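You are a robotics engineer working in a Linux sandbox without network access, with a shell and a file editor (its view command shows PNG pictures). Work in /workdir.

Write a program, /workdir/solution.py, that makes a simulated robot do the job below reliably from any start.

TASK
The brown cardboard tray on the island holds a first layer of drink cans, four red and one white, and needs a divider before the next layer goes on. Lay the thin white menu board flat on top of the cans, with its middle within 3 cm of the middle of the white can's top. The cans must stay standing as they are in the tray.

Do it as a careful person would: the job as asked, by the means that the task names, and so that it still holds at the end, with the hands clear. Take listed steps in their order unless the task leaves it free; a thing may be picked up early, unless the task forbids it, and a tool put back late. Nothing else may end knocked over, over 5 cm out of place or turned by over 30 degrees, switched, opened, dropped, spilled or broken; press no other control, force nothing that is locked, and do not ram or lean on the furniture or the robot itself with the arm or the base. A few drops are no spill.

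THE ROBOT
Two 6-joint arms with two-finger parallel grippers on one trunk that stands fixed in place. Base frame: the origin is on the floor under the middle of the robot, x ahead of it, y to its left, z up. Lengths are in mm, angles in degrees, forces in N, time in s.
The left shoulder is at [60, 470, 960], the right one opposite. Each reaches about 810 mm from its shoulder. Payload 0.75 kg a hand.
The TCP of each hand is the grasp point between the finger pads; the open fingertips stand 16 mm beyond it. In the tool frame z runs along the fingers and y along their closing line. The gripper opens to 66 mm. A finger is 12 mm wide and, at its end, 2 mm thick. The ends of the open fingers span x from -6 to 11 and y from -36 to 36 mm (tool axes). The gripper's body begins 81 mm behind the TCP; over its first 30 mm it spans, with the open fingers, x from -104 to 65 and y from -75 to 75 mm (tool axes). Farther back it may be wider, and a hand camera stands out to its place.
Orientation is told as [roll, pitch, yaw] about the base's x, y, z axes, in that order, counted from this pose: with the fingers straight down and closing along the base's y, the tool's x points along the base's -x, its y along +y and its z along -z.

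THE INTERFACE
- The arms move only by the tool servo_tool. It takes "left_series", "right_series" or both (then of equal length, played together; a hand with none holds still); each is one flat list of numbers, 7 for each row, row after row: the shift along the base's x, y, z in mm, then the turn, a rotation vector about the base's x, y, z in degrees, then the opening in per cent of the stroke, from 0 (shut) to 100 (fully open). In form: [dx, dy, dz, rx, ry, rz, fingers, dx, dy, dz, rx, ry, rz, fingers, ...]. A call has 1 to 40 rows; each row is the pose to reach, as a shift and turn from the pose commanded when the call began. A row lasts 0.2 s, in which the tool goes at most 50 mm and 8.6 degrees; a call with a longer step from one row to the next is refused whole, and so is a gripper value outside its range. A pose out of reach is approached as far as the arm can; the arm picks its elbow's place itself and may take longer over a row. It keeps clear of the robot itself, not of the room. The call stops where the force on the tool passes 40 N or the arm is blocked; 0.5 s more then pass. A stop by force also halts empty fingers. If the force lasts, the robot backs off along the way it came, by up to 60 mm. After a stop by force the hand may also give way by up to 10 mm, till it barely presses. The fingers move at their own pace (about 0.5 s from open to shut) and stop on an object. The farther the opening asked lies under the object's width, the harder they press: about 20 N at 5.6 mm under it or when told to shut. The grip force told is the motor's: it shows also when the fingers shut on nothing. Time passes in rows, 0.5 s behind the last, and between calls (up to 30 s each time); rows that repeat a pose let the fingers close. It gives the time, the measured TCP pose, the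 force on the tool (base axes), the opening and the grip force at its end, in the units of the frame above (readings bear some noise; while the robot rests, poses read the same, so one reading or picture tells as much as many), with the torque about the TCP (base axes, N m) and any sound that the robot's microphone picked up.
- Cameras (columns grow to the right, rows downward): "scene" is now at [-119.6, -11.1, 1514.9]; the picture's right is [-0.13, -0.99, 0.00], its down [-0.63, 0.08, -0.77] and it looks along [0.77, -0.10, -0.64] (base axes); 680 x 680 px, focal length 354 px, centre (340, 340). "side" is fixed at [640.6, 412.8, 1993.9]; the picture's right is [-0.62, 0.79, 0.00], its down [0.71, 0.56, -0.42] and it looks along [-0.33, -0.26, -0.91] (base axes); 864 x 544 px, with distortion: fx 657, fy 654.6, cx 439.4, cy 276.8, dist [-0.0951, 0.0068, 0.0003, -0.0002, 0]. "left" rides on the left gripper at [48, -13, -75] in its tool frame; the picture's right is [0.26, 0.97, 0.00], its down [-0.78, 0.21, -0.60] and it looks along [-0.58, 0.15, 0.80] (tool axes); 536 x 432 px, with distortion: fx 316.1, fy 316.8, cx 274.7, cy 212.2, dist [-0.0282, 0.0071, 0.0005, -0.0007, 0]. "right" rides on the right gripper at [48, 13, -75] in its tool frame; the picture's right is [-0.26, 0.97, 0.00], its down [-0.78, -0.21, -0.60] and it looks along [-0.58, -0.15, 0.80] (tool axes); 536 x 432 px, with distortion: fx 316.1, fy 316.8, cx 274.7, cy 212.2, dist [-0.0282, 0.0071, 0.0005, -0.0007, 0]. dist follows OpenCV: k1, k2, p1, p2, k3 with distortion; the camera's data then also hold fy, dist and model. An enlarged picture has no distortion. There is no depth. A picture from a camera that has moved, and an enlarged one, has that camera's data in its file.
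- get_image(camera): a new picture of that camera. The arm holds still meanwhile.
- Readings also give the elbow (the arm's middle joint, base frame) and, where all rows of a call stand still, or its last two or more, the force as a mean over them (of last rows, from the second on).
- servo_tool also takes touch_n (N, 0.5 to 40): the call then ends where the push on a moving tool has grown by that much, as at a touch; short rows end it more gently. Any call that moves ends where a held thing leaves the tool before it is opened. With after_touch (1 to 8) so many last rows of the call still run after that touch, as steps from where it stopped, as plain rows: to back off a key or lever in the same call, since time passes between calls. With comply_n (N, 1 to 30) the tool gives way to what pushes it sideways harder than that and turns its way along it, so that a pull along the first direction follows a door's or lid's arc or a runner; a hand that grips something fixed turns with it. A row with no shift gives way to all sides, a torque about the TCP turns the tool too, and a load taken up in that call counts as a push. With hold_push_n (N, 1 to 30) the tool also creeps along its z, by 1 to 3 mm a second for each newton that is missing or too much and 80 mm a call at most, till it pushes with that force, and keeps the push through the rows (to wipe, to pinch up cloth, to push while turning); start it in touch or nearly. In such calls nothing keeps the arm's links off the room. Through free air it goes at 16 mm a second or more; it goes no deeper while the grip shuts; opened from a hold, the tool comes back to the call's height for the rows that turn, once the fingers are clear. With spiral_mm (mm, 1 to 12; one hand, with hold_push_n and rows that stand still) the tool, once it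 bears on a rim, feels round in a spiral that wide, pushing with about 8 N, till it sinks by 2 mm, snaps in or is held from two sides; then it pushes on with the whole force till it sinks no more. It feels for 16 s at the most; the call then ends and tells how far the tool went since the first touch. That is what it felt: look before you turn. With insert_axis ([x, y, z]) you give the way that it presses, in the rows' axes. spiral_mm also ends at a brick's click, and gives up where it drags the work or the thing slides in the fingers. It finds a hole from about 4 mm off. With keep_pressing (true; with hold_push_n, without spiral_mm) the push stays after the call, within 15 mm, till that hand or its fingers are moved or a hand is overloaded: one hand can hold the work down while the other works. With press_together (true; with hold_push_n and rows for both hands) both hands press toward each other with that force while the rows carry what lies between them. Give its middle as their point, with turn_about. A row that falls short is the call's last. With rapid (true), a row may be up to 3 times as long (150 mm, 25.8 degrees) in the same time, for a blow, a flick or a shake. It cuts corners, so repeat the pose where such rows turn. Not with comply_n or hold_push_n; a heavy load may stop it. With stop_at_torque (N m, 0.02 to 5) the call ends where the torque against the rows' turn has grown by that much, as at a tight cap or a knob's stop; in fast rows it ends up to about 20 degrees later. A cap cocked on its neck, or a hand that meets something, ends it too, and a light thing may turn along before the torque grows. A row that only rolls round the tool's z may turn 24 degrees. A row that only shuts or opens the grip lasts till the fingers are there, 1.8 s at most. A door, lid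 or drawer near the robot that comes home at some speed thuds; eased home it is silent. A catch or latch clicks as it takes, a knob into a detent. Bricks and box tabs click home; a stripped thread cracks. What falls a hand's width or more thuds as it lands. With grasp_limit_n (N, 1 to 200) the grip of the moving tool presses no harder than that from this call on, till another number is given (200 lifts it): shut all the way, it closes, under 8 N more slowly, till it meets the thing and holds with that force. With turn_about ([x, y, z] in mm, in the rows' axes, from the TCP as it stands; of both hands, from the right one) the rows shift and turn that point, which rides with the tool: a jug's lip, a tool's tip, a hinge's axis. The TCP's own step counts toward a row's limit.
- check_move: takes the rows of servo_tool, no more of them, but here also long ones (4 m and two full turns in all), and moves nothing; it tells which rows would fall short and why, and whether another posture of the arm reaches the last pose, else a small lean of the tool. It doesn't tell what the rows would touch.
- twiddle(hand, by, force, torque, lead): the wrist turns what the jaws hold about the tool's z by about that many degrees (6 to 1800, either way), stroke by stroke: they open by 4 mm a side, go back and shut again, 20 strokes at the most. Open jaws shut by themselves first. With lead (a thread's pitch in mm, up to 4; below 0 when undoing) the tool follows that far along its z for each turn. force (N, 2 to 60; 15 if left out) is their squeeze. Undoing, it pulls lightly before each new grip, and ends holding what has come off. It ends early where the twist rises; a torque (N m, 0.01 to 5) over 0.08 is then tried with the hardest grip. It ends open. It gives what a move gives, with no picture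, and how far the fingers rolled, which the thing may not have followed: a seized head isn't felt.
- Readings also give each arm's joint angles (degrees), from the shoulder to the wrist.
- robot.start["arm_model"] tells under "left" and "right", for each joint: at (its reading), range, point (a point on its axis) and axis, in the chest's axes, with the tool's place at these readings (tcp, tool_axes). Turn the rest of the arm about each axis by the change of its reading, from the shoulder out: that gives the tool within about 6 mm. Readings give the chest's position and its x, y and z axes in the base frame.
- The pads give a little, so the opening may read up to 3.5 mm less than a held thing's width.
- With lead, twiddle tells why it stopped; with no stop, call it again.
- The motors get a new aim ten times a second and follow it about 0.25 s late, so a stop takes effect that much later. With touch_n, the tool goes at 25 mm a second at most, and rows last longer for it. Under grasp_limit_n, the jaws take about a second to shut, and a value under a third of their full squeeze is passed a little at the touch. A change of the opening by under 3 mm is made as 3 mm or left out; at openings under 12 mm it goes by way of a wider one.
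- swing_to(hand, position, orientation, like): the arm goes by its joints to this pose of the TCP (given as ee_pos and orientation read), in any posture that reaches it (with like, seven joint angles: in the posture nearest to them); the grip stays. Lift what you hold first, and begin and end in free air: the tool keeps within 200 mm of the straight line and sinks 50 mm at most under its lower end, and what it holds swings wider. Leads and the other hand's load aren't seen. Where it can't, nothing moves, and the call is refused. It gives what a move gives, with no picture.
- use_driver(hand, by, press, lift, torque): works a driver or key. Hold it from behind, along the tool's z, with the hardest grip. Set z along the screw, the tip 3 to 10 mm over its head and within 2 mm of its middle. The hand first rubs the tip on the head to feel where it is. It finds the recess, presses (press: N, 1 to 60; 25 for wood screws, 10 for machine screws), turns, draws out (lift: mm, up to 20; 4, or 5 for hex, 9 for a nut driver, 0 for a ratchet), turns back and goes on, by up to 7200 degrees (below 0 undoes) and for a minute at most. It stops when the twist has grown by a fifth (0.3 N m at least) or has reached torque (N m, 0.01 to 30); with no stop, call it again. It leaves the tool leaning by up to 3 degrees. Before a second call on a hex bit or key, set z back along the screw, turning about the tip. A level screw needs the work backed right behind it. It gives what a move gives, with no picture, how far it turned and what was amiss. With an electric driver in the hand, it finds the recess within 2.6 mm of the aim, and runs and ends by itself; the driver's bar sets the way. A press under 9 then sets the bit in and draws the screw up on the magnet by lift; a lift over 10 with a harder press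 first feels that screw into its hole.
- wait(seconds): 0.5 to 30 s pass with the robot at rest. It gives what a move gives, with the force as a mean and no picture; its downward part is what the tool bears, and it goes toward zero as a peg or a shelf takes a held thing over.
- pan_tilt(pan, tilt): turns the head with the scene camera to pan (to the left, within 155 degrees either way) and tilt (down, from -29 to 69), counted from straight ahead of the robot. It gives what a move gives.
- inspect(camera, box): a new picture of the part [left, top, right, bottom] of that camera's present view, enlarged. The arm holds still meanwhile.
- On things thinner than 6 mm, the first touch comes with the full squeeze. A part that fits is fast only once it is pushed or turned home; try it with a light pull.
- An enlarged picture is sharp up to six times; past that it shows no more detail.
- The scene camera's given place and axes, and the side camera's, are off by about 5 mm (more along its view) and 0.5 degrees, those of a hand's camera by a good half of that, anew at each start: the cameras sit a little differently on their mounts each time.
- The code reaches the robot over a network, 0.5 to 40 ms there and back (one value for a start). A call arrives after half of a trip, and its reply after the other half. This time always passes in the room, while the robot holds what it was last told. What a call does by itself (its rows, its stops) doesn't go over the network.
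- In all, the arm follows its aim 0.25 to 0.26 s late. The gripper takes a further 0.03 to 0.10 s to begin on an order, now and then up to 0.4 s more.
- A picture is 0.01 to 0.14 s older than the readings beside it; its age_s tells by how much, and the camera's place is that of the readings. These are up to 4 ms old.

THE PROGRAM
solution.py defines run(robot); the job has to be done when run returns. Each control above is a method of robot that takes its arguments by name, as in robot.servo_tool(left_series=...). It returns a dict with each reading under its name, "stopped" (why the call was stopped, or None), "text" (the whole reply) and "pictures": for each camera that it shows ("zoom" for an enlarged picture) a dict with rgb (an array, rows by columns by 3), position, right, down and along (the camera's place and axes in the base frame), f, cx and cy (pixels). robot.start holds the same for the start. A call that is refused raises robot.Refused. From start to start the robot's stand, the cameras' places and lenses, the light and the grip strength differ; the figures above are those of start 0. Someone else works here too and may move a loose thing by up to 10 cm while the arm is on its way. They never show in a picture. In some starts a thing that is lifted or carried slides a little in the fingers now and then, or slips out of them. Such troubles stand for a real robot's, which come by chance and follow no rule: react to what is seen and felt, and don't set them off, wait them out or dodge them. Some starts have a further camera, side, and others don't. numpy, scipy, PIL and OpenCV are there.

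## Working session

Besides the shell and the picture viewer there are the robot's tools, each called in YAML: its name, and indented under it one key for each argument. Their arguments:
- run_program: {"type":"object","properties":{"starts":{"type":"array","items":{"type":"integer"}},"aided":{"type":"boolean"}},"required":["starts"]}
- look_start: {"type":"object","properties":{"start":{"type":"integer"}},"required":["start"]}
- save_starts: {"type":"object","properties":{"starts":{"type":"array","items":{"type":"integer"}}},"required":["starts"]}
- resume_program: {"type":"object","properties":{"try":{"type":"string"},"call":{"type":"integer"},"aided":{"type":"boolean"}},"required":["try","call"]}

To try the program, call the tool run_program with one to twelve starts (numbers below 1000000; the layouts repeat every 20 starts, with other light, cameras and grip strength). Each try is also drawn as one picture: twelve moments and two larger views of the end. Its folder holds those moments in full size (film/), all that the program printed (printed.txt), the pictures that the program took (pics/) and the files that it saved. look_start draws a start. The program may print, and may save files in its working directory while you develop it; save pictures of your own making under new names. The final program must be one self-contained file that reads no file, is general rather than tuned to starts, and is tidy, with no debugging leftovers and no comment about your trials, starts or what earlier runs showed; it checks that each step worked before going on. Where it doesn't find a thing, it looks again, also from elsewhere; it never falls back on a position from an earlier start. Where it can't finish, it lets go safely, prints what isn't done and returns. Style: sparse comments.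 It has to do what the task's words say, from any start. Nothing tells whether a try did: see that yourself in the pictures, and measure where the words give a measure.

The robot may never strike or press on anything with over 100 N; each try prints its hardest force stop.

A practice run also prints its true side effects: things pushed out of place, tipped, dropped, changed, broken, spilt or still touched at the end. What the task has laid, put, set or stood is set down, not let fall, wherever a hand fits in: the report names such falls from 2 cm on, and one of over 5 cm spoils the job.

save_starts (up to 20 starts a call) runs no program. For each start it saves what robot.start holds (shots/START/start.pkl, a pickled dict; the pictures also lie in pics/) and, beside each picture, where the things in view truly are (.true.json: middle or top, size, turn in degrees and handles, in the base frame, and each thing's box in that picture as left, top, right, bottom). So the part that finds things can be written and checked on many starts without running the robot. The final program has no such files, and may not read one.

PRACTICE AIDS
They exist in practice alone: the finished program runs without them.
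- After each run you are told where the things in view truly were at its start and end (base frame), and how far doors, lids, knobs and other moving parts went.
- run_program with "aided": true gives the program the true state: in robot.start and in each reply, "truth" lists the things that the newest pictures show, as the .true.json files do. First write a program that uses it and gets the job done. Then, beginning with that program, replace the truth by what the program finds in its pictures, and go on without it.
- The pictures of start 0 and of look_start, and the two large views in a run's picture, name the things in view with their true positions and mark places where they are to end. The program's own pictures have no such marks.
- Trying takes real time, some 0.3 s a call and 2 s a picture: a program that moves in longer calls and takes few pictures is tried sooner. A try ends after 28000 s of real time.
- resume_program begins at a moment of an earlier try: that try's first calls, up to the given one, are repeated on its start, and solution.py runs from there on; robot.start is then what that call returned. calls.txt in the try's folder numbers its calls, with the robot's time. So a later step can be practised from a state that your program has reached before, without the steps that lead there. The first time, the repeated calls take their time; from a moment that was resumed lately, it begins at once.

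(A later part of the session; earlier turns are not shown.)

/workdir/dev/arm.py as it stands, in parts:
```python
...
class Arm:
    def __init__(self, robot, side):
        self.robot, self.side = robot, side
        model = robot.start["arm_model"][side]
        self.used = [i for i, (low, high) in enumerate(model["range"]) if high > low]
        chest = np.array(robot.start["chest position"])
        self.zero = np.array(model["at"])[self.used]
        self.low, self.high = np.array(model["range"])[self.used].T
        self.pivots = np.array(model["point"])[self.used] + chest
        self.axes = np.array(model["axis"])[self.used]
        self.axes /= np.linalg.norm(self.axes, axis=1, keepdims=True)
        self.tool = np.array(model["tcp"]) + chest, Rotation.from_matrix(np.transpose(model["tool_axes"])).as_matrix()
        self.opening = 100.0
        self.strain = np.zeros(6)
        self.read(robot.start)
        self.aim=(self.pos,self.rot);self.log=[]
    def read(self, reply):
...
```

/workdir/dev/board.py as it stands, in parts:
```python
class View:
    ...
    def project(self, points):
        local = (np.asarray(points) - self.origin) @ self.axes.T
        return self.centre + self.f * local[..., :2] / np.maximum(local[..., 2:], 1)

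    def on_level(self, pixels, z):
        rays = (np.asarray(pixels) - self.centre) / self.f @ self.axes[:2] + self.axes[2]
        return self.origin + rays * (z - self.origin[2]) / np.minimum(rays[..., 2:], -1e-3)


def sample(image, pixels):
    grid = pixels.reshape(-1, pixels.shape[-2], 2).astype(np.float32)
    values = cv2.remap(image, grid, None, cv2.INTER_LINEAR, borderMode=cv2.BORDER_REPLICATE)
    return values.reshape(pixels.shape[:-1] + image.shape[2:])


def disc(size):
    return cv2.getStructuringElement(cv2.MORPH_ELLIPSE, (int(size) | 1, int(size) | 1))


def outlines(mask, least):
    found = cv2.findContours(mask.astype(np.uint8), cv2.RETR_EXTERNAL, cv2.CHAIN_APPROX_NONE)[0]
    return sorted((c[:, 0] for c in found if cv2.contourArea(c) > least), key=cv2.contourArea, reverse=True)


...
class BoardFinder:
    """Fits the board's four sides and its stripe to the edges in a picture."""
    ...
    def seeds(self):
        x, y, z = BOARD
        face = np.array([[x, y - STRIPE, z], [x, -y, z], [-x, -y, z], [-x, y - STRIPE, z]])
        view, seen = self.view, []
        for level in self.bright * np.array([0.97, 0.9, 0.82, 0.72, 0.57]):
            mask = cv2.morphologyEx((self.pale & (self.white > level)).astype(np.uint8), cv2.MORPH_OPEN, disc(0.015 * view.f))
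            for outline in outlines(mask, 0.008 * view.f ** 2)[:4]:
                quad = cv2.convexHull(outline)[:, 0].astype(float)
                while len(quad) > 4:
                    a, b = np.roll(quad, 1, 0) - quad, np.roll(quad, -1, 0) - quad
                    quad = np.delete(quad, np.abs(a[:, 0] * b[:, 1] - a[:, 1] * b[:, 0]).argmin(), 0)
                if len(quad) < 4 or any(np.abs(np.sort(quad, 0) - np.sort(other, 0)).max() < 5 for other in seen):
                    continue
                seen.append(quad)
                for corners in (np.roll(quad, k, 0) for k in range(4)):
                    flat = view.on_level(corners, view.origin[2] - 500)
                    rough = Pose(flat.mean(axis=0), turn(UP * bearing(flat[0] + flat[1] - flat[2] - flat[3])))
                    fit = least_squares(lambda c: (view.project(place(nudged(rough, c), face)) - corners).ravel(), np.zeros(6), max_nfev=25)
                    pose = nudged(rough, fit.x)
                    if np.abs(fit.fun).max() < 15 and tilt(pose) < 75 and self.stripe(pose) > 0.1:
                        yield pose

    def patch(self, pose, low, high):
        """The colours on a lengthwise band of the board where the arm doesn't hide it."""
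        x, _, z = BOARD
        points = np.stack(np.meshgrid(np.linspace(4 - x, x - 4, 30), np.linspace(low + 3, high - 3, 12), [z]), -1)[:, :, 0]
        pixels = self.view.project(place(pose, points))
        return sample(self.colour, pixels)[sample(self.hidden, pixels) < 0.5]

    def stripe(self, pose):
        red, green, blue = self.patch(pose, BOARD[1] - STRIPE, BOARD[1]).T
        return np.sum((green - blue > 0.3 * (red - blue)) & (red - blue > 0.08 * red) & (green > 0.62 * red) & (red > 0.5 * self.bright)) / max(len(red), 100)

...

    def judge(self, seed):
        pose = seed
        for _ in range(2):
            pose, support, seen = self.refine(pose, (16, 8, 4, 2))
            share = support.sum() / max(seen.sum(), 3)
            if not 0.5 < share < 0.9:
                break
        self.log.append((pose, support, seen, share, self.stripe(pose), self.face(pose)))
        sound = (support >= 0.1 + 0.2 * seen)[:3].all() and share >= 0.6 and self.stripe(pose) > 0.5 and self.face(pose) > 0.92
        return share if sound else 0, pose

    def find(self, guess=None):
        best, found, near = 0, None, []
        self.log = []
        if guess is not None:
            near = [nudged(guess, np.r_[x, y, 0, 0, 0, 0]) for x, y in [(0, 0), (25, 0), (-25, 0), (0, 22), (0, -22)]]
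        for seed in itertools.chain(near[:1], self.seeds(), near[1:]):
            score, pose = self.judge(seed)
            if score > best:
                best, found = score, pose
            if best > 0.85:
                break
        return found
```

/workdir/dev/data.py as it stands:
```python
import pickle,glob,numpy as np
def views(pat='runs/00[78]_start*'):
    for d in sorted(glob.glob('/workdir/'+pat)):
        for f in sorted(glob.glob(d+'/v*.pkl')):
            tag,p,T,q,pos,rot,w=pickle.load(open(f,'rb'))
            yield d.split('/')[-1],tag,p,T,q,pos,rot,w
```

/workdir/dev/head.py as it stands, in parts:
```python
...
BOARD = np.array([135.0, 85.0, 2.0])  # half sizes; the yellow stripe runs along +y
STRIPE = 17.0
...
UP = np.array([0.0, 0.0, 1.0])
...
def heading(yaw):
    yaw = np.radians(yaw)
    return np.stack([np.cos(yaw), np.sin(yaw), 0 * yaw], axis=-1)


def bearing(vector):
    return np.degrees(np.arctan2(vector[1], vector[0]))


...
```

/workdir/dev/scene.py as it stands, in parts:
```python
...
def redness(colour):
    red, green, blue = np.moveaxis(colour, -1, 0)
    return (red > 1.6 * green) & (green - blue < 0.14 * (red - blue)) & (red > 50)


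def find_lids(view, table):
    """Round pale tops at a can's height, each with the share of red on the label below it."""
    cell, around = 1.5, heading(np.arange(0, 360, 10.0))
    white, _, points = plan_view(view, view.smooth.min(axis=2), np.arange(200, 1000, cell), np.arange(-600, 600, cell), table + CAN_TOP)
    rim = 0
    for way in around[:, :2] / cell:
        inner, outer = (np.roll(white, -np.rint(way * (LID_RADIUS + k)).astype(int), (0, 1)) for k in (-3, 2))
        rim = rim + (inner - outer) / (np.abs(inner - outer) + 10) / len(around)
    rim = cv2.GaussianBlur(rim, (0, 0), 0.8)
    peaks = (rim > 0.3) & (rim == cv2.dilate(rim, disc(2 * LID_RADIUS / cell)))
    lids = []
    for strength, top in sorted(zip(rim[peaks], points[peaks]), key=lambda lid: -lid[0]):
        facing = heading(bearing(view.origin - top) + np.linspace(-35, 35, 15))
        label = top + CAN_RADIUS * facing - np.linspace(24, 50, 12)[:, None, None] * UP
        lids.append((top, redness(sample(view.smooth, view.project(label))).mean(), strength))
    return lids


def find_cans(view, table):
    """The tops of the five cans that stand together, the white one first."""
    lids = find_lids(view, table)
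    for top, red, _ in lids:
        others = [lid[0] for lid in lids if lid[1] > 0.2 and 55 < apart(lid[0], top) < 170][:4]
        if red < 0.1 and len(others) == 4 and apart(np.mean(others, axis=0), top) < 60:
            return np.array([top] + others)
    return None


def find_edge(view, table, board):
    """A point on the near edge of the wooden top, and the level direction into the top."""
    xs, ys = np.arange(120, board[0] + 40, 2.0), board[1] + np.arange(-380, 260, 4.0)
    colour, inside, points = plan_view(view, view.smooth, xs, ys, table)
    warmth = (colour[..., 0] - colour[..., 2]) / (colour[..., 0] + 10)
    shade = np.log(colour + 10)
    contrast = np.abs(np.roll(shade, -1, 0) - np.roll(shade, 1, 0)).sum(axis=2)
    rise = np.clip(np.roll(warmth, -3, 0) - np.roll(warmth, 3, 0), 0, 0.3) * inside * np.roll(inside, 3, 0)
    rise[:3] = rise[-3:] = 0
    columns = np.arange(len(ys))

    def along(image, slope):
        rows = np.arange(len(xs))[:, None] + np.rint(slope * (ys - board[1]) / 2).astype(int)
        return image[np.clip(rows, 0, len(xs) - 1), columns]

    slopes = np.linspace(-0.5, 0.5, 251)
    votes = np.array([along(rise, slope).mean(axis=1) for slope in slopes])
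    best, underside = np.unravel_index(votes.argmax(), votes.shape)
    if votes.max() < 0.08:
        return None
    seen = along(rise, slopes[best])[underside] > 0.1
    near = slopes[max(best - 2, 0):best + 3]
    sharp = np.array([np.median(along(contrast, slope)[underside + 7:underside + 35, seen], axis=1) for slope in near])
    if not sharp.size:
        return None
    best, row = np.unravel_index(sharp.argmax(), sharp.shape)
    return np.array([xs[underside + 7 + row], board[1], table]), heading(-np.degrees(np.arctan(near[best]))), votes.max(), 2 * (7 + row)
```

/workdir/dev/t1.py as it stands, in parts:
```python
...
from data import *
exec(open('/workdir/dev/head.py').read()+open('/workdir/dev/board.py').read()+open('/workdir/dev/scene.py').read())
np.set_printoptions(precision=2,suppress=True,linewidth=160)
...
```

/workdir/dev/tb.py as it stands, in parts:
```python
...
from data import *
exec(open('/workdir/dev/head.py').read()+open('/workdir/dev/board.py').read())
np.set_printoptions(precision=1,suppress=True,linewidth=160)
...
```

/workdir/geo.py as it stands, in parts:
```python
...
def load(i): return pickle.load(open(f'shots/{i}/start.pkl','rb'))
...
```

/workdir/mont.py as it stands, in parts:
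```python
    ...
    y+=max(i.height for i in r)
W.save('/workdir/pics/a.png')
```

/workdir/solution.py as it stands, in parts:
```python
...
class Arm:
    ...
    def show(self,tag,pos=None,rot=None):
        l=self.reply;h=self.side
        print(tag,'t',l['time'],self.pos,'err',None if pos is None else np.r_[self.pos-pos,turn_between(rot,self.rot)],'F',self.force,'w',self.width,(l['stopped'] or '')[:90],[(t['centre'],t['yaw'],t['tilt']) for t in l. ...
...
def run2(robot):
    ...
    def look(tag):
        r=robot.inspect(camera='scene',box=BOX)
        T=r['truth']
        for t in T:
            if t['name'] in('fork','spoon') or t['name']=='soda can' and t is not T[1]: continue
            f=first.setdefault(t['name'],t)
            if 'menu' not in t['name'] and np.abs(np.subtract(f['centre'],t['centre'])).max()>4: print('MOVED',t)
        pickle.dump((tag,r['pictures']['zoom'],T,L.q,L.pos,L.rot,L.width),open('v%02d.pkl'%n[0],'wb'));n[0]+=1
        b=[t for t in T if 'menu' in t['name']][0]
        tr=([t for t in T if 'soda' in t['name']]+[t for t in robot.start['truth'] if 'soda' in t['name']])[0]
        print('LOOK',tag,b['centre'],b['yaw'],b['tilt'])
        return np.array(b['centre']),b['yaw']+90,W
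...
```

```bash
cd /workdir && python3 - <<'E'
s=open('dev/board.py').read()
i=s.index('    def stripe(self, pose):');j=s.index('    def judge(self')
s=s[:i]+'''    def paint(self, pose):
        """The shares of the stripe that are yellow and of the face that are white."""
        stripe, face = self.patch(pose, BOARD[1] - STRIPE, BOARD[1]), self.patch(pose, -BOARD[1], BOARD[1] - STRIPE)
        if min(len(stripe), len(face)) < 90:
            return 0, 0
        red, green, blue = (stripe / (np.median(face, axis=0) + 1)).T
        yellow = (green - blue > 0.3 * (red - blue)) & (red - blue > 0.07 * red) & (green > 0.62 * red) & (red > 0.6)
        return yellow.mean(), np.mean(face.min(axis=1) > 0.7 * face.max(axis=1))

'''+s[j:]
s=s.replace("self.stripe(pose) > 0.1","self.paint(pose)[0] > 0.1")
s=s.replace('''        self.log.append((pose, support, seen, share, self.stripe(pose), self.face(pose)))
''','''        yellow, white = self.paint(pose)
        self.log.append((pose, support, seen, share, yellow, white))
''')
s=s.replace("(support >= 0.1 + 0.2 * seen)[:3].all() and share >= 0.6 and self.stripe(pose) > 0.5 and self.face(pose) > 0.92","(support >= 0.1 + 0.2 * seen)[:4].all() and share >= 0.6 and yellow > 0.5 and white > 0.92")
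open('dev/board.py','w').write(s)
E
python3 dev/tb.py 5 | cut -c1-150 & python3 dev/tb.py 45 > /tmp/b.txt; wait; grep -v '^[a-z]* 11 ' /tmp/b.txt
cat > dev/t2.py <<'E'
import pickle,glob,numpy as np
np.set_printoptions(precision=2,suppress=True,linewidth=160)
rows={j:[] for j in range(6)}
for d in sorted(glob.glob('/workdir/runs/00[78]_start*')):
    L=[l for l in pickle.load(open(d+'/left.pkl','rb')) if l[2] is not None]
    for a,b in zip(L,L[1:]):
        if np.abs(b[3]-b[0]).max()>8 or abs(b[5][2]-942)<6 or abs(a[5][2]-942)<6: continue
        da=a[3]-(a[1][-2] if len(a[1])>1 else a[0]);db=b[3]-b[0];da=a[3]-a[0]
        dl=(b[2]-b[3])-(a[2]-a[3]);piv=b[4]
        com=(piv[4]+b[5])/2
        out=(piv[4]-piv[0])*[1,1,0];out/=np.linalg.norm(out)
        for j in range(6):
            if abs(da[j])>0.3 and abs(db[j])>0.15:
                rows[j].append((da[j]*db[j]<0,dl[j]*np.sign(db[j])/2,(com-piv[1])@out,(com-piv[2])@out,abs(da[j]),np.sign(db[j])))
for j in range(6):
    r=np.array(rows[j]);rv=r[r[:,0]>0];sm=r[r[:,0]==0]
    print(j,len(rv),'rev',np.percentile(rv[:,1],[10,50,90]),'same',np.percentile(sm[:,1],[10,50,90]))
    if j in(1,2):
        for lo in range(100,650,100):
            k=(rv[:,1+j]>=lo)&(rv[:,1+j]<lo+100)
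            if k.sum(): print('   ',lo,k.sum(),np.percentile(rv[k,1],[0,25,50,75,100]))
E
python3 dev/t2.py
```

```text
first 11 [ 0.   0.   0.  -0.   0.4  0.1] [0.  0.  0.  0.3 0.2] [10. 10. 10.]
hover 11 [ 0.2  0.  -0.3 -0.1  0.4  0.1] [0.3 0.1 0.3 0.4 0.2] [9.9 8.8 9.8]
dragged 11 [-0.8  0.1 -0.3  0.   0.3  0.1] [0.6 0.8 0.9 0.5 0.2] [ 9.6  9.4 10. ]
pre 11 [-0.7  0.1 -0.2  0.   0.4  0.1] [0.5 0.8 0.9 0.5 0.2] [ 9.8 10.  10. ]
shut 11 [-0.9  0.2 -0.1  0.1  0.2  0.1] [0.6 0.9 1.  0.4 0.4] [ 9.6 10.  10. ]
lifted 11 [-1.5  0.   0.  -0.1  0.2  0.1] [1.3 1.2 1.  0.5 0.5] [ 9.3 10.  10. ]
over 11 [-1.1 -0.5 -0.4 -0.2  0.   0.1] [2.4 0.7 1.9 0.3 0.5] [8.7 7.2 9.8]
down 11 [-1.9 -0.2  0.9 -0.   0.2  0.1] [2.3 0.7 1.7 0.4 0.5] [ 8.5 10.   9.9]
open 11 [-1.8 -0.3  0.7 -0.   0.4  0.1] [2.3 0.7 1.6 0.5 0.2] [ 8.5 10.   9.7]
back 11 [-1.9 -0.3  0.7 -0.   0.3  0.3] [2.3 0.7 1.6 0.5 0.2] [ 8.3 10.  10. ]
end 11 [-2.  -0.3  0.7 -0.   0.3  0.1] [2.3 0.7 1.7 0.5 0.2] [ 8.5 10.  10. ]
{}
008_start3 dragged [ -1.8 -18.7   1.2] -179.4 0.6 [ 8.9 10.   8.6 10.   0.6] [ 8.9 10.   8.9 10.   8.9] [ 8.2  5.6 10. ]
hover 8 [ 0.2  0.  -0.3 -0.1  0.3  0.4] [0.3 0.1 0.3 0.4 0.2] [9.9 8.8 9.8]
dragged 6 [ -0.9  -2.8  -0.4 -30.    0.4   0.7] [ 0.6  7.1  1.1 66.8  0.2] [ 8.2  5.6 10. ]
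lifted 10 [-1.6 -0.   0.1 -0.1  0.3  0.3] [1.3 1.2 1.1 0.5 0.5] [ 9.7 10.  10. ]
over 8 [-1.2 -0.3 -0.2 -0.1 -0.1  0.2] [2.  0.7 2.2 0.3 0.3] [ 8.7 10.   9.8]
{'lifted': 1, 'over': 3, 'dragged': 5, 'hover': 3}Traceback (most recent call last):
  File "/workdir/dev/t2.py", line 5, in <module>
    L=[l for l in pickle.load(open(d+'/left.pkl','rb')) if l[2] is not None]
                              ~~~~^^^^^^^^^^^^^^^^^^^^
FileNotFoundError: [Errno 2] No such file or directory: '/workdir/runs/007_start0/left.pkl'
```

```bash
cd /workdir && sed -i 's/(support >= 0.1 + 0.2 \* seen)\[:4\].all()/(support >= 0.1 + 0.2 * seen).all()/' dev/board.py && sed -i 's/00\[78\]_start/008_start/' dev/t2.py && (python3 dev/tb.py 5 | tail -1 & python3 dev/tb.py 45 > /tmp/b.txt; wait; grep -v '^[a-z]* 11 ' /tmp/b.txt); python3 dev/t2.py
```

```text
{}
hover 8 [ 0.2  0.  -0.3 -0.1  0.3  0.4] [0.3 0.1 0.3 0.4 0.2] [9.9 8.8 9.8]
dragged 5 [-0.7  0.4 -0.7 -0.1  0.4  0.6] [0.5 0.6 0.9 0.3 0.3] [ 9.6  9.4 10. ]
lifted 10 [-1.6 -0.   0.1 -0.1  0.3  0.2] [1.3 1.2 1.1 0.5 0.5] [ 9.7 10.  10. ]
over 8 [-1.2 -0.3 -0.2 -0.1 -0.1  0.2] [2.  0.7 2.2 0.3 0.3] [ 8.7 10.   9.8]
{'lifted': 1, 'over': 3, 'dragged': 6, 'hover': 3}
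0 4 rev [0.05 0.07 0.1 ] same [-0.15 -0.06  0.01]
1 20 rev [0.87 1.2  1.37] same [-0.22 -0.08  0.08]
    200 2 [0.56 0.6  0.64 0.68 0.72]
    300 2 [0.89 0.93 0.98 1.03 1.07]
    500 16 [1.01 1.16 1.26 1.35 1.46]
2 31 rev [-0.    0.34  0.68] same [-0.28  0.06  0.34]
    100 7 [-0.02  0.06  0.23  0.4   0.6 ]
    300 19 [-0.25  0.29  0.47  0.52  1.21]
3 24 rev [-0.33  0.03  0.26] same [-0.33 -0.11  0.13]
4 16 rev [-0.06  0.23  0.35] same [-0.32 -0.13  0.06]
5 25 rev [-0.28 -0.08  0.25] same [-0.4  -0.12  0.22]
```

```bash
cd /workdir && cat > dev/t3.py <<'E'
import sys,time,pickle;sys.path.insert(0,'/workdir/dev')
from data import *
exec(open('/workdir/dev/head.py').read()+open('/workdir/dev/board.py').read()+open('/workdir/dev/scene.py').read())
np.set_printoptions(precision=1,suppress=True,linewidth=160)
ims=[]
for r,tag,p,T,q,pos,rot,w in views():
    if tag!='shut': continue
    t=[t for t in T if 'menu' in t['name']][0]
    v=View(p);F=BoardFinder(v);b=F.find()
    tip=pos+16*rot[:,2];tip[2]=b.pos[2]+4
    a=heading(bearing(rot[:,2]));s=np.cross(UP,a)
    g=tip+np.arange(45,-45,-.5)[:,None,None]*a+np.arange(45,-45,-.5)[None,:,None]*s
    px=v.project(g);h=sample(F.hidden,px)>0.5
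    loc=(g-b.pos)@b.rot;h&=(np.abs(loc[...,:2])<BOARD[:2]-3).all(-1)
    i=np.nonzero(h.any(1))[0][0];seen=g[i:i+8][h[i:i+8]].mean(0)
    im=sample(v.rgb,px).copy();cv2.circle(im,(90,90),2,(255,0,0),-1);im[h&(np.arange(180)<i+8)[:,None]]=(0,255,0);ims.append(im)
    print(r,'cam err',b.pos-t['centre'],'tip seen-read',seen-tip,'arm err',seen-tip-(b.pos-t['centre']),'tcpz-board',round(pos[2]-t['centre'][2],1),t['tilt'])
ims.append(ims[0]*0)
cv2.imwrite('pics/a.png',np.vstack([np.hstack(ims[i:i+6]) for i in range(0,12,6)])[...,::-1])
s=pickle.load(open('shots/0/start.pkl','rb'));print(s['arm_model']['left']['range'],s['arm_model']['right']['range'],s['arm_model']['left']['axis'],s['arm_model']['right']['axis'],s['arm_model']['left']['point'])
E
python3 dev/t3.py
```

```text
007_start0 cam err [ 1.8 -1.5 -3.2] tip seen-read [ 2.2 10.3 -0. ] arm err [ 0.3 11.8  3.2] tcpz-board 2.9 0
008_start1 cam err [ 2.7 -7.4 -4. ] tip seen-read [ -2.8 -12.4   0. ] arm err [-5.4 -5.   4. ] tcpz-board 1.5 1
008_start10 cam err [-10.4   6.3   1.7] tip seen-read [-9.6  3.3 -0. ] arm err [ 0.8 -3.1 -1.7] tcpz-board -7.5 2
008_start2 cam err [ 6.7 -5.2  1.5] tip seen-read [-8.8 -8.5  0. ] arm err [-15.5  -3.3  -1.5] tcpz-board 1.0 3
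008_start3 cam err [-6.1  6.5  1.9] tip seen-read [ 3.1 24.2  0. ] arm err [ 9.1 17.7 -1.9] tcpz-board -3.2 3
008_start4 cam err [-2.3  2.   5.9] tip seen-read [-16.2  -9.4   0. ] arm err [-13.9 -11.4  -5.9] tcpz-board -1.3 0
008_start5 cam err [-4.9  6.   5.3] tip seen-read [-19.7   7.    0. ] arm err [-14.8   0.9  -5.3] tcpz-board -1.2 5
008_start6 cam err [-4.5 -4.1 -0. ] tip seen-read [-7.1 -1.9  0. ] arm err [-2.6  2.2  0. ] tcpz-board 0.5 2
008_start7 cam err [ 0.2 -2.7  0.4] tip seen-read [ 7.5 18.5  0. ] arm err [ 7.3 21.2 -0.4] tcpz-board 2.8 0
008_start8 cam err [-3.7  3.  -0.2] tip seen-read [-2.5 10.8 -0. ] arm err [1.2 7.9 0.2] tcpz-board -0.3 0
008_start9 cam err [16.5 -4.7  3.4] tip seen-read [ -8.5 -35.2   0. ] arm err [-25.1 -30.5  -3.4] tcpz-board -1.5 2
[[-175.0, 175.0], [-104.0, 70.0], [0.0, 0.0], [2.0, 178.0], [-175.0, 175.0], [-105.0, 126.0], [-175.0, 175.0]] [[-175.0, 175.0], [-104.0, 70.0], [0.0, 0.0], [2.0, 178.0], [-175.0, 175.0], [-105.0, 126.0], [-175.0, 175.0]] [[0.0, 0.0, -1.0], [-0.6173, 0.7867, 0.0], [0.0, 0.0, 0.0], [-0.6173, 0.7867, 0.0], [-0.7555, -0.5929, -0.2787], [-0.6174, 0.7867, 0.0003], [0.0232, 0.0178, 0.9996]] [[0.0, 0.0, 1.0], [-0.7629, 0.6465, 0.0], [0.0, 0.0, 0.0], [-0.7629, 0.6465, 0.0], [0.6043, 0.7131, 0.3556], [-0.7633, 0.6461, 0.0014], [-0.0065, -0.0054, -1.0]] [[60.0, 470.0, -48.1], [60.0, 470.0, 0.0], [60.0, 470.0, 0.0], [49.8, 462.0, 305.6], [200.9, 580.6, 361.3], [276.5, 639.9, 389.2], [274.1, 638.0, 284.5]]
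```

View /workdir/pics/a.png

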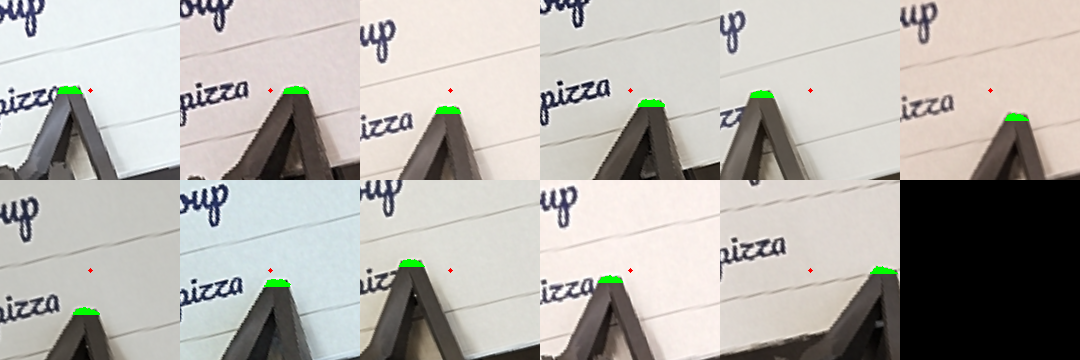

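```bash
cd /workdir && cp dev/arm.py dev/arm_old.py && cat > dev/head.py <<'E'
"""Slide the menu board over the island's edge, take it by its faces and lay it on the cans."""
import itertools
from collections import namedtuple

import cv2
import numpy as np
from scipy.optimize import least_squares
from scipy.spatial.transform import Rotation

BOARD = np.array([135.0, 85.0, 2.0])  # half sizes; the yellow stripe runs along its +y side
STRIPE = 17.0
CAN_RADIUS, LID_RADIUS, CAN_TOP, TRAY_TOP = 33.0, 27.0, 126.0, 70.0
OVERHANG, BITE, FINGERTIP, STAND_OFF = 74.0, 46.0, 16.0, 85.0
SHUT, RELEASE, OPEN = 0.0, 70.0, 100.0
GAZES = [(0, 44), (-15, 44), (15, 44), (0, 34), (0, 54), (-35, 44), (35, 44)]
UP = np.array([0.0, 0.0, 1.0])

Pose = namedtuple("Pose", "pos rot")


class Setback(Exception):
    """A step failed; the job goes on from a fresh look."""


class Impasse(Exception):
    """The job cannot be finished."""


def turn(vector):
    return Rotation.from_rotvec(vector, degrees=True).as_matrix()


def turn_between(a, b):
    return Rotation.from_matrix(b @ a.T).as_rotvec(degrees=True)


def heading(yaw):
    yaw = np.radians(yaw)
    return np.stack([np.cos(yaw), np.sin(yaw), 0 * yaw], axis=-1)


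def bearing(vector):
    return np.degrees(np.arctan2(vector[1], vector[0]))


def tilt(pose):
    return np.degrees(np.arccos(np.clip(pose.rot[2, 2], -1, 1)))


def apart(a, b):
    return np.linalg.norm(np.subtract(a, b)[..., :2], axis=-1)


def compose(a, b):
    return Pose(a.pos + a.rot @ b.pos, a.rot @ b.rot)


def invert(a):
    return Pose(-a.rot.T @ a.pos, a.rot.T)


def place(pose, points):
    return np.asarray(points) @ pose.rot.T + pose.pos


def shifted(pose, shift):
    return Pose(pose.pos + shift, pose.rot)


def backed(pose, distance):
    return shifted(pose, -distance * pose.rot[:, 2])


def flat(pos, yaw):
    return Pose(np.array(pos, float), turn(UP * yaw))


def tool_axes(roll, pitch, yaw):
    return Rotation.from_euler("xyz", [roll, pitch, yaw], degrees=True).as_matrix() @ np.diag([-1.0, 1.0, -1.0])


def rim(pose):
    """Points along the board's sides: [side, point, xyz]."""
    corners = BOARD * [[1, 1, 0], [1, -1, 0], [-1, -1, 0], [-1, 1, 0]]
    return place(pose, np.linspace(corners, np.roll(corners, -1, 0), 13, axis=1))


def mismatch(a, b):
    return np.linalg.norm(rim(a) - rim(b), axis=-1).max()


def lack(value, wanted):
    return np.maximum(wanted - value, 0)


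E
python3 - <<'E'
s=open('/workdir/dev/board.py').read()
s=s.replace('''        self.log.append((pose, support, seen, share, yellow, white))
''','''        self.log.append((pose, support, seen, share, yellow, white))  #DEBUG
''').replace('''        self.log = []
''','''        self.log = []  #DEBUG
''')
s=s.rstrip('\n')+'''

    def fingertip(self, board, hand):
        """Where the finger that lies on the board's face truly ends."""
        ahead = hand.rot[:, 2] - board.rot[:, 2] * (hand.rot[:, 2] @ board.rot[:, 2])
        near = hand.pos + FINGERTIP * ahead
        near = near + board.rot[:, 2] * ((board.pos - near) @ board.rot[:, 2] + 2 * BOARD[2])
        spread = np.arange(55, -55, -1.0)
        points = near + spread[:, None, None] * ahead + spread[:, None] * np.cross(board.rot[:, 2], ahead)
        on_face = (np.abs(place(invert(board), points)) < BOARD - 4)[..., :2].all(axis=2)
        dark = (sample(self.hidden, self.view.project(points)) > 0.5) & on_face
        dark = cv2.morphologyEx(dark.astype(np.uint8), cv2.MORPH_OPEN, disc(7)) > 0
        rows = np.flatnonzero(dark.any(axis=1))
        if not len(rows) or rows[0] == 0:
            return None
        end = slice(rows[0], rows[0] + 4)
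        return points[end][dark[end]].mean(axis=0)


'''
open('/workdir/dev/board.py','w').write(s)
s=open('/workdir/dev/scene.py').read()
s=s.replace(", votes.max(), 2 * (7 + row)","")
s=s.replace('''    rim = 0
''','''    ring = 0
''').replace("rim = rim +","ring = ring +").replace("rim = cv2.GaussianBlur(rim,","ring = cv2.GaussianBlur(ring,").replace("(rim > 0.3) & (rim == cv2.dilate(rim,","(ring > 0.55) & (ring == cv2.dilate(ring,").replace("zip(rim[peaks]","zip(ring[peaks]")
s=s.replace('''    for strength, top in sorted(zip(ring[peaks], points[peaks]), key=lambda lid: -lid[0]):
''','''    for top in points[peaks][np.argsort(-ring[peaks])]:
''').replace(".mean(), strength))",".mean()))").replace("for top, red, _ in lids","for top, red in lids")
s+='''def find_clutter(view, table):
    """Upright cylinders (top, radius) round things whose colour is not the wood's."""
    hue, saturation, value = cv2.split(cv2.cvtColor(view.smooth / 255, cv2.COLOR_RGB2HSV))
    vivid = (saturation > 0.22) & (value > 0.18)
    foreign = vivid & (np.abs((hue - np.median(hue[vivid]) + 180) % 360 - 180) > 25) & ~redness(view.smooth)
    mask = cv2.morphologyEx(cv2.morphologyEx(foreign.astype(np.uint8), cv2.MORPH_OPEN, disc(5)), cv2.MORPH_CLOSE, disc(7))
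    posts = []
    for outline in outlines(mask, 0.0008 * view.f ** 2):
        ground = view.on_level(outline, table) - view.origin
        spans, angles = apart(ground, 0), bearing(ground.T)
        spread = np.sin(np.radians(np.ptp(angles) / 2))
        if spread < 0.2:
            radius = spans.min() * spread / (1 - spread)
            middle = view.origin + (spans.min() + radius) * heading((angles.min() + angles.max()) / 2)
            height = (view.origin[2] - table) * max(1 - (spans.min() + 2 * radius) / spans.max(), 0)
            posts.append((np.r_[middle[:2], table + height + 70], radius))
    return posts


def box_distance(points, pose, half):
    beyond = np.abs((points - pose.pos) @ pose.rot) - half
    return np.linalg.norm(np.maximum(beyond, 0), axis=-1) + np.minimum(beyond.max(axis=-1), 0)


def post_distance(points, top, radius):
    beside, above = apart(points, top) - radius, points[..., 2] - top[2]
    return np.hypot(np.maximum(beside, 0), np.maximum(above, 0)) + np.minimum(np.maximum(beside, above), 0)


class Room:
    """What has been seen of the island, and the robot's own deck and mast."""

    def __init__(self, table, edge, inward):
        self.table, self.edge, self.inward = table, edge, inward
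        self.island = flat(edge + 1000 * inward - 500 * UP, bearing(inward)), np.array([1000, 2000, 500])
        self.deck = flat([0, 0, 400], 0), np.array([190, 600, 415])
        self.mast = np.array([-150, 0, 1600]), 40
        self.cans, self.tray, self.clutter = None, None, []

    def set_cans(self, cans):
        middle, size, yaw = cv2.minAreaRect(cans[:, :2].astype(np.float32))
        self.cans = cans
        self.tray = flat([*middle, self.table], yaw), np.array([size[0] / 2 + 50, size[1] / 2 + 50, TRAY_TOP])

    def set_clutter(self, posts, board):
        feet = [np.r_[top[:2], self.table] for top, _ in posts]
        self.clutter = [post for post, foot in zip(posts, feet) if self.depth(foot) > 0
                        and box_distance(foot, *self.tray) > 0 and box_distance(foot, board, BOARD) > 10]

    def depth(self, points):
        return (points - self.edge) @ self.inward

    def on_table(self, board):
        return abs(board.pos[2] - BOARD[2] - self.table) < 10 and tilt(board) < 4

    def things(self, points):
        posts = [(top, CAN_RADIUS) for top in self.cans] + self.clutter + [self.mast]
        return np.min([post_distance(points, *post) for post in posts] + [box_distance(points, *self.tray)], axis=0)

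    def clearance(self, balls, board=None):
        boxes = [self.island, self.deck] + ([] if board is None else [(board, BOARD)])
        points = balls[..., :3]
        nearest = np.min([self.things(points)] + [box_distance(points, *box) for box in boxes], axis=0)
        return (nearest - balls[..., 3]).min(axis=-1)


'''
open('/workdir/dev/scene.py','w').write(s)
E
cat > dev/arm.py <<'E'
def hand_balls(pose, opening):
    """The hand as balls: rows of x, y, z, radius."""
    finger = [(2, 11, 5), (5, -3, 8), (9, -22, 13), (12, -48, 20)]
    balls = [(0, side * (y + 0.33 * opening), z, radius) for y, z, radius in finger for side in (-1, 1)]
    balls += [(0, y, -93, 30) for y in (-45, 0, 45)]
    balls = np.array(balls + [(48, 0, -85, 22), (-55, 0, -112, 28), (-98, 0, -118, 34), (0, 0, -140, 38), (0, 0, -200, 42)], float)
    return np.c_[place(pose, balls[:, :3]), balls[:, 3]]


class Arm:
    # joint angles, alike for both arms
    PARKED = np.array([-10.0, -16, 80, 0, 112, 0])
    STOOPED = np.array([40.0, 20, 85, 0, 45, 0])
    LEVEL = np.array([80.0, 35, 105, -95, 80, 55])

    def __init__(self, robot, side):
        self.robot, self.side, self.sign = robot, side, 1 if side == "left" else -1
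        model, chest = robot.start["arm_model"][side], np.array(robot.start["chest position"])
        self.used = [i for i, (low, high) in enumerate(model["range"]) if high > low]
        self.zero = np.array(model["at"])[self.used]
        self.low, self.high = np.array(model["range"])[self.used].T
        self.pivots = np.array(model["point"])[self.used] + chest
        self.axes = np.array(model["axis"])[self.used]
        self.axes /= np.linalg.norm(self.axes, axis=1, keepdims=True)
        self.tool = Pose(np.array(model["tcp"]) + chest, Rotation.from_matrix(np.transpose(model["tool_axes"])).as_matrix())
        self.shoulder = self.pivots[1]
        self.opening, self.strain = OPEN, np.zeros(6)
        self.read(robot.start)

    def read(self, reply):
        self.pose = Pose(np.array(reply[self.side + "_ee_pos"]), tool_axes(*reply[self.side + "_orientation"]))
        self.width = reply[self.side + "_width"]
        told = np.array(reply[self.side + "_joint angles"])[self.used]
        exact = self.solve(self.pose, told, margin=0)
        self.q = told if exact is None or np.abs(exact - told).max() > 1 else exact

    def chain(self, q):
        moved, pivots, axes = Pose(np.zeros(3), np.eye(3)), [], []
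        for pivot, axis, own in zip(self.pivots, self.axes, turn(self.axes * (q - self.zero)[:, None])):
            pivots.append(place(moved, pivot))
            axes.append(moved.rot @ axis)
            moved = compose(moved, Pose(pivot - own @ pivot, own))
        return compose(moved, self.tool), np.array(pivots), np.array(axes)

    def solve(self, pose, q, margin=2):
        for _ in range(30):
            here, pivots, axes = self.chain(q)
            error = np.r_[pose.pos - here.pos, 3 * turn_between(here.rot, pose.rot)]
            if np.linalg.norm(error) < 0.05:
                return q
            jacobian = np.c_[np.radians(np.cross(axes, here.pos - pivots)), 3 * axes].T
            step = np.linalg.solve(jacobian.T @ jacobian + 0.01 * np.eye(6), jacobian.T @ error)
            q = np.clip(q + step / max(1, np.abs(step).max() / 25), self.low + margin, self.high - margin)
        return None

    def posture(self, pose, like):
        """Joint angles for a pose, clear of the joints' ends and of the straight wrist."""
        q = self.solve(pose, like, margin=7) if self.stretch(pose) < 600 else None
        return q if q is not None and q[4] > 15 else None

    def stretch(self, pose):
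        return np.linalg.norm(backed(pose, 200).pos - self.shoulder)

    def balls(self, q):
        pose, pivots, _ = self.chain(q)
        links = np.r_[np.linspace(pivots[1], pivots[2], 5)[1:], np.linspace(pivots[2], pivots[4], 6)[1:-1]]
        return np.r_[hand_balls(pose, self.opening), np.c_[links, np.full(len(links), 42)]]

    def line(self, goal, step):
        q, start = self.q, self.chain(self.q)[0]
        spin = turn_between(start.rot, goal.rot)
        count = int(max(np.linalg.norm(goal.pos - start.pos), 5 * np.linalg.norm(spin)) / step) + 1
        path = []
        for part in np.arange(1, count + 1) / count:
            q = self.solve(Pose(start.pos + part * (goal.pos - start.pos), turn(part * spin) @ start.rot), q)
            if q is None:
                raise Setback(f"the {self.side} arm cannot reach its goal")
            path.append(q)
        return path

    def arc(self, start, goal, step=28):
        poses = [self.chain(q)[0] for q in np.linspace(start, goal, 7)]
        longest = max(max(np.linalg.norm(b.pos - a.pos), 5 * np.linalg.norm(turn_between(a.rot, b.rot))) for a, b in zip(poses, poses[1:]))
        return list(np.linspace(start, goal, int(max(6 * longest, 4 * np.abs(goal - start).max()) / step) + 2)[1:])

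    def slack(self, q):
        """How far each joint trails its command; the shoulder's friction grows with its load."""
        lever = apart(backed(self.chain(q)[0], 100).pos, self.shoulder)
        return np.array([0.1, 0.15 + 0.0019 * lever, 0.35, 0.1, 0.25, 0.1])

    def follow(self, path):
        """Plays a path of joint angles, leading each joint by its slack."""
        for first in range(0, len(path), 40):
            start, last, strain, rows = self.q, self.q, self.strain, []
            origin = self.chain(start + self.slack(start) * strain)[0]
            for q in path[first:first + 40]:
                strain, last = np.clip(strain + (q - last) / 0.3, -1, 1), q
                pose = self.chain(q + self.slack(q) * strain)[0]
                rows += [*(pose.pos - origin.pos), *turn_between(origin.rot, pose.rot), self.opening]
            reply = self.robot.servo_tool(**{self.side + "_series": [float(x) for x in rows]})
            self.read(reply)
            stuck = np.abs(self.q - start) < 0.15
            self.strain = np.clip(strain + stuck * (last - self.q) / self.slack(last), -1, 1)
            if reply["stopped"]:
                self.strain = np.zeros(6)
                raise Setback(f"the {self.side} arm was stopped: {reply['stopped']}")

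    def move(self, goal, step=15):
        self.follow(self.line(goal, step))

    def nudge(self, shift, step=15):
        self.move(shifted(self.pose, shift), step)

    def settle(self, goal, step=10, within=3):
        for _ in range(3):
            self.move(goal, step)
            if np.linalg.norm(self.pose.pos - goal.pos) < within:
                return
        if np.linalg.norm(self.pose.pos - goal.pos) > 15:
            raise Setback(f"the {self.side} hand is held up")

    def fingers(self, opening):
        self.opening = opening
        self.follow([self.q] * 5)

    def holds(self):
        return self.opening == SHUT and 1.2 < self.width < 9


E
cat > dev/plan.py <<'E'
def cheapest(options, limit=60):
    """Of (cost, ...) tuples, the cheapest first."""
    return sorted(options, key=lambda option: option[0])[:limit]


def plan_way(room, arm, goal, board):
    """A joint path to a posture that keeps off the room, by way of raised or drawn-back poses."""

    def detours(q):
        pose = arm.chain(q)[0]
        shifts = [(0, 0, 110), (0, 0, 200), (-70, 0, 110), (-170, 0, 130), (0, -130 * arm.sign, 0)]
        return [q] + [via for via in (arm.posture(shifted(pose, shift), q) for shift in shifts) if via is not None]

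    def leg(start, end):
        path = [] if start is end else arm.arc(start, end)
        gaps = room.clearance(np.array([arm.balls(q) for q in path or [start]]), board)
        return len(path) + np.sum(lack(gaps, 70) ** 2) / 100, gaps.min(), path

    outs = [(via, leg(arm.q, via)) for via in detours(arm.q)]
    ins = [(via, leg(via, goal)) for via in detours(goal)]
    least = min(20, outs[0][1][1] - 5, ins[0][1][1] - 5)
    ways = [(out, leg(first, second), back) for first, out in outs for second, back in ins]
    ways = [way for way in ways if min(part[1] for part in way) > least]
    if not ways:
        raise Setback(f"the {arm.side} arm has no free way")
    return [q for part in min(ways, key=lambda way: sum(part[0] for part in way)) for q in part[2]]


def plan_berth(room, arm, grip, pinch, yaw):
    """The cost and yaw of the best way to lay the board so that the lower finger stays off the cans.

    grip is the board's pose in the tool frame, pinch the TCP's true place in the board's frame.
    """
    turns = np.arange(-100, 101, 4.0)
    boards = [Pose(room.cans[0] + BOARD[2] * UP, rot) for rot in turn(UP * (yaw + turns)[:, None])]
    hands = [compose(board, invert(grip)) for board in boards]
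    gaps = room.clearance(np.array([hand_balls(Pose(place(board, pinch), hand.rot), RELEASE) for board, hand in zip(boards, hands)]))
    stretch = np.array([arm.stretch(shifted(hand, 60 * UP)) for hand in hands])
    costs = 3 * lack(gaps, 20) + 0.5 * lack(565, stretch) + 0.1 * np.abs(turns)
    for i in np.argsort(costs):
        if gaps[i] > 5 and all(arm.posture(pose, arm.LEVEL) is not None for pose in
                               (shifted(hands[i], 60 * UP), hands[i], backed(hands[i], STAND_OFF))):
            return costs[i], yaw + turns[i]
    return None


def plan_grasp(room, arms, board):
    """The arm, hand pose and stand-off posture for a pinch where the board sticks out into free air."""
    options = []
    for arm, side, slant, bite in itertools.product(arms, range(4), range(-40, 41, 10), (BITE, BITE - 12)):
        inward, across, ahead = heading(90.0 * side + np.array([0, 90, slant]))
        for offset in range(-100, 101, 10):
            room_aside = abs(across @ BOARD) - abs(offset)
            if room_aside < 25:
                continue
            tcp = inward * (bite - abs(inward @ BOARD)) + across * offset - FINGERTIP * ahead
            hand = compose(board, Pose(tcp, np.c_[np.cross(arm.sign * UP, ahead), arm.sign * UP, ahead]))
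            cost = 0.3 * abs(np.cross(tcp, ahead)[2]) + 0.1 * np.linalg.norm(tcp) + lack(room_aside, 50) + lack(bite, BITE)
            if arm.stretch(hand) < 600 and hand.rot[0, 2] > -0.3:
                options.append((cost + 0.5 * lack(565, arm.stretch(hand)), arm, hand, tcp))
    if not options:
        return None
    gaps = np.min([room.clearance(np.array([hand_balls(backed(option[2], back), OPEN) for option in options]))
                   for back in (0, STAND_OFF / 2, STAND_OFF)], axis=0)
    plans = []
    for cost, arm, hand, tcp in cheapest((cost + 2 * lack(gap, 20), *rest) for (cost, *rest), gap in zip(options, gaps) if gap > 10):
        if plans and cost > min(plan[0] for plan in plans):
            break
        postures = [arm.posture(pose, arm.LEVEL) for pose in (backed(hand, STAND_OFF), hand, shifted(hand, 150 * UP))]
        if any(q is None or room.clearance(arm.balls(q)[-8:]) < 25 for q in postures):
            continue
        berth = plan_berth(room, arm, compose(invert(hand), board), tcp, bearing(board.rot[:, 0]))
        plans.append((cost + (berth[0] if berth else 200), arm, hand, postures[0]))
    return cheapest(plans)[0][1:] if plans else None


def plan_slide(room, arms, board):
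    """The shift that leaves the board sticking out over the edge, with its middle well on the top."""
    depth = room.depth(board.pos)
    pull = depth - max(depth - room.depth(rim(board)).min() - OVERHANG, 38)
    options = []
    for aside in range(-120, 121, 10):
        shift = -pull * room.inward + aside * np.cross(UP, room.inward)
        gaps = np.array([room.things(rim(board) + part * shift).min() for part in np.linspace(0, 1, 7)])
        if gaps.min() > min(gaps[0] - 3, 5):
            options.append((lack(gaps, 30).mean() + lack(gaps[-1], 30) + 0.1 * abs(aside), shift))
    for _, shift in cheapest(options, 12):
        if plan_grasp(room, arms, shifted(board, shift)):
            return shift
    return None


def plan_press(room, arms, board, shift, view):
    """The arm, hand pose, hovering posture and share of the shift for a drag with the fingertips."""
    way, outline, options = shift / np.linalg.norm(shift), view.project(rim(board)), []
    for arm, lead, lean, swing in itertools.product(arms, (10, 40, 70, 100), (30, 42, 15), (0, 25, -25, 50, -50)):
        spot = board.pos + lead * way
        share = np.clip((room.depth(spot) - 40) / max(-shift @ room.inward, 1), 0, 1)
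        rot = tool_axes(0, -lean, bearing(spot - arm.shoulder) + swing)
        hand = backed(Pose(spot + 4 * UP, rot), FINGERTIP)
        if share > 0.2 and (np.abs(place(invert(board), spot)) < BOARD - 30)[:2].all():
            cost = 0.4 * lead + 0.3 * abs(lean - 30) + 0.15 * abs(swing) + 0.5 * lack(565, arm.stretch(shifted(hand, 60 * UP)))
            options.append((cost, arm, hand, share))
    plans = []
    for cost, arm, hand, share in cheapest(options, 120):
        if plans and cost > min(plan[0] for plan in plans):
            break
        moves = [60 * UP, 0 * UP, share * shift / 2, share * shift, share * shift + 60 * UP]
        postures = [arm.posture(shifted(hand, move), arm.STOOPED) for move in moves]
        if any(q is None for q in postures):
            continue
        balls = np.array([arm.balls(q) for q in postures])
        gap = (room.things(balls[..., :3]) - balls[..., 3]).min()
        sizes = balls[..., 3] * view.f / np.linalg.norm(balls[..., :3] - view.origin, axis=-1)
        hidden = (apart(outline[:, :, None], view.project(balls[0, :, :3])) < sizes[0]).any(axis=2).mean(axis=1).max()
        if gap > 15:
            plans.append((cost + lack(gap, 55) + 100 * lack(0.6, hidden), arm, hand, postures[0], share))
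    return cheapest(plans)[0][1:] if plans else None


E
cat > dev/job.py <<'E'
class Job:
    def __init__(self, robot):
        self.robot = robot
        self.arms = [Arm(robot, side) for side in ("left", "right")]
        self.room = self.view = self.finder = self.board = self.labels = self.gaze = None
        self.grip = self.pinch = None

    def look(self, guess=None):
        scene = self.robot.start["pictures"]["scene"]
        box = [int(scene[middle] + side * 0.44 * scene["f"]) for side in (-1, 1) for middle in ("cx", "cy")]
        self.view = View(self.robot.inspect(camera="scene", box=box)["pictures"]["zoom"])
        self.finder = BoardFinder(self.view)
        board = self.finder.find(guess)
        if board is not None:
            self.board = board
        return board

    def aim(self, gaze):
        if gaze != self.gaze:
            self.robot.pan_tilt(pan=gaze[0], tilt=gaze[1])
            self.gaze = gaze

    def note_cans(self):
        cans = find_cans(self.view, self.room.table)
        if cans is not None:
            self.room.set_cans(cans)
            self.labels = self.view, cv2.dilate(redness(self.view.smooth).astype(np.float32), disc(13))
        return cans is not None

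    def cans_stayed(self):
        """Whether all the red that shows about the tray lies where the labels were before."""
        before, labels = self.labels
        red = cv2.morphologyEx(redness(self.view.smooth).astype(np.uint8), cv2.MORPH_OPEN, disc(5))
        points = self.view.on_level(np.argwhere(red)[:, ::-1], self.room.table + CAN_TOP - 40)
        points = points[apart(points, self.room.cans[0]) < 260]
        return not len(points) or np.sum(sample(labels, before.project(points[None])) < 0.5) < 0.0003 * self.view.f ** 2

    def survey(self):
        """Finds the board, the edge and the cans, turning the head until they all show."""
        for gaze in [self.gaze or GAZES[0]] + GAZES:
            self.aim(gaze)
            missing, board = "the menu board", self.look(self.board)
            if board is None:
                continue
            if self.room is None or self.room.cans is None:
                missing, table = "the island's edge", board.pos[2] - BOARD[2]
                edge = find_edge(self.view, table, board.pos) if tilt(board) < 4 else None
                if edge is None:
                    continue
                self.room = Room(table, *edge)
            missing = "the five cans"
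            if self.note_cans() or self.labels and self.cans_stayed():
                wide = View(self.robot.get_image(camera="scene")["pictures"]["scene"])
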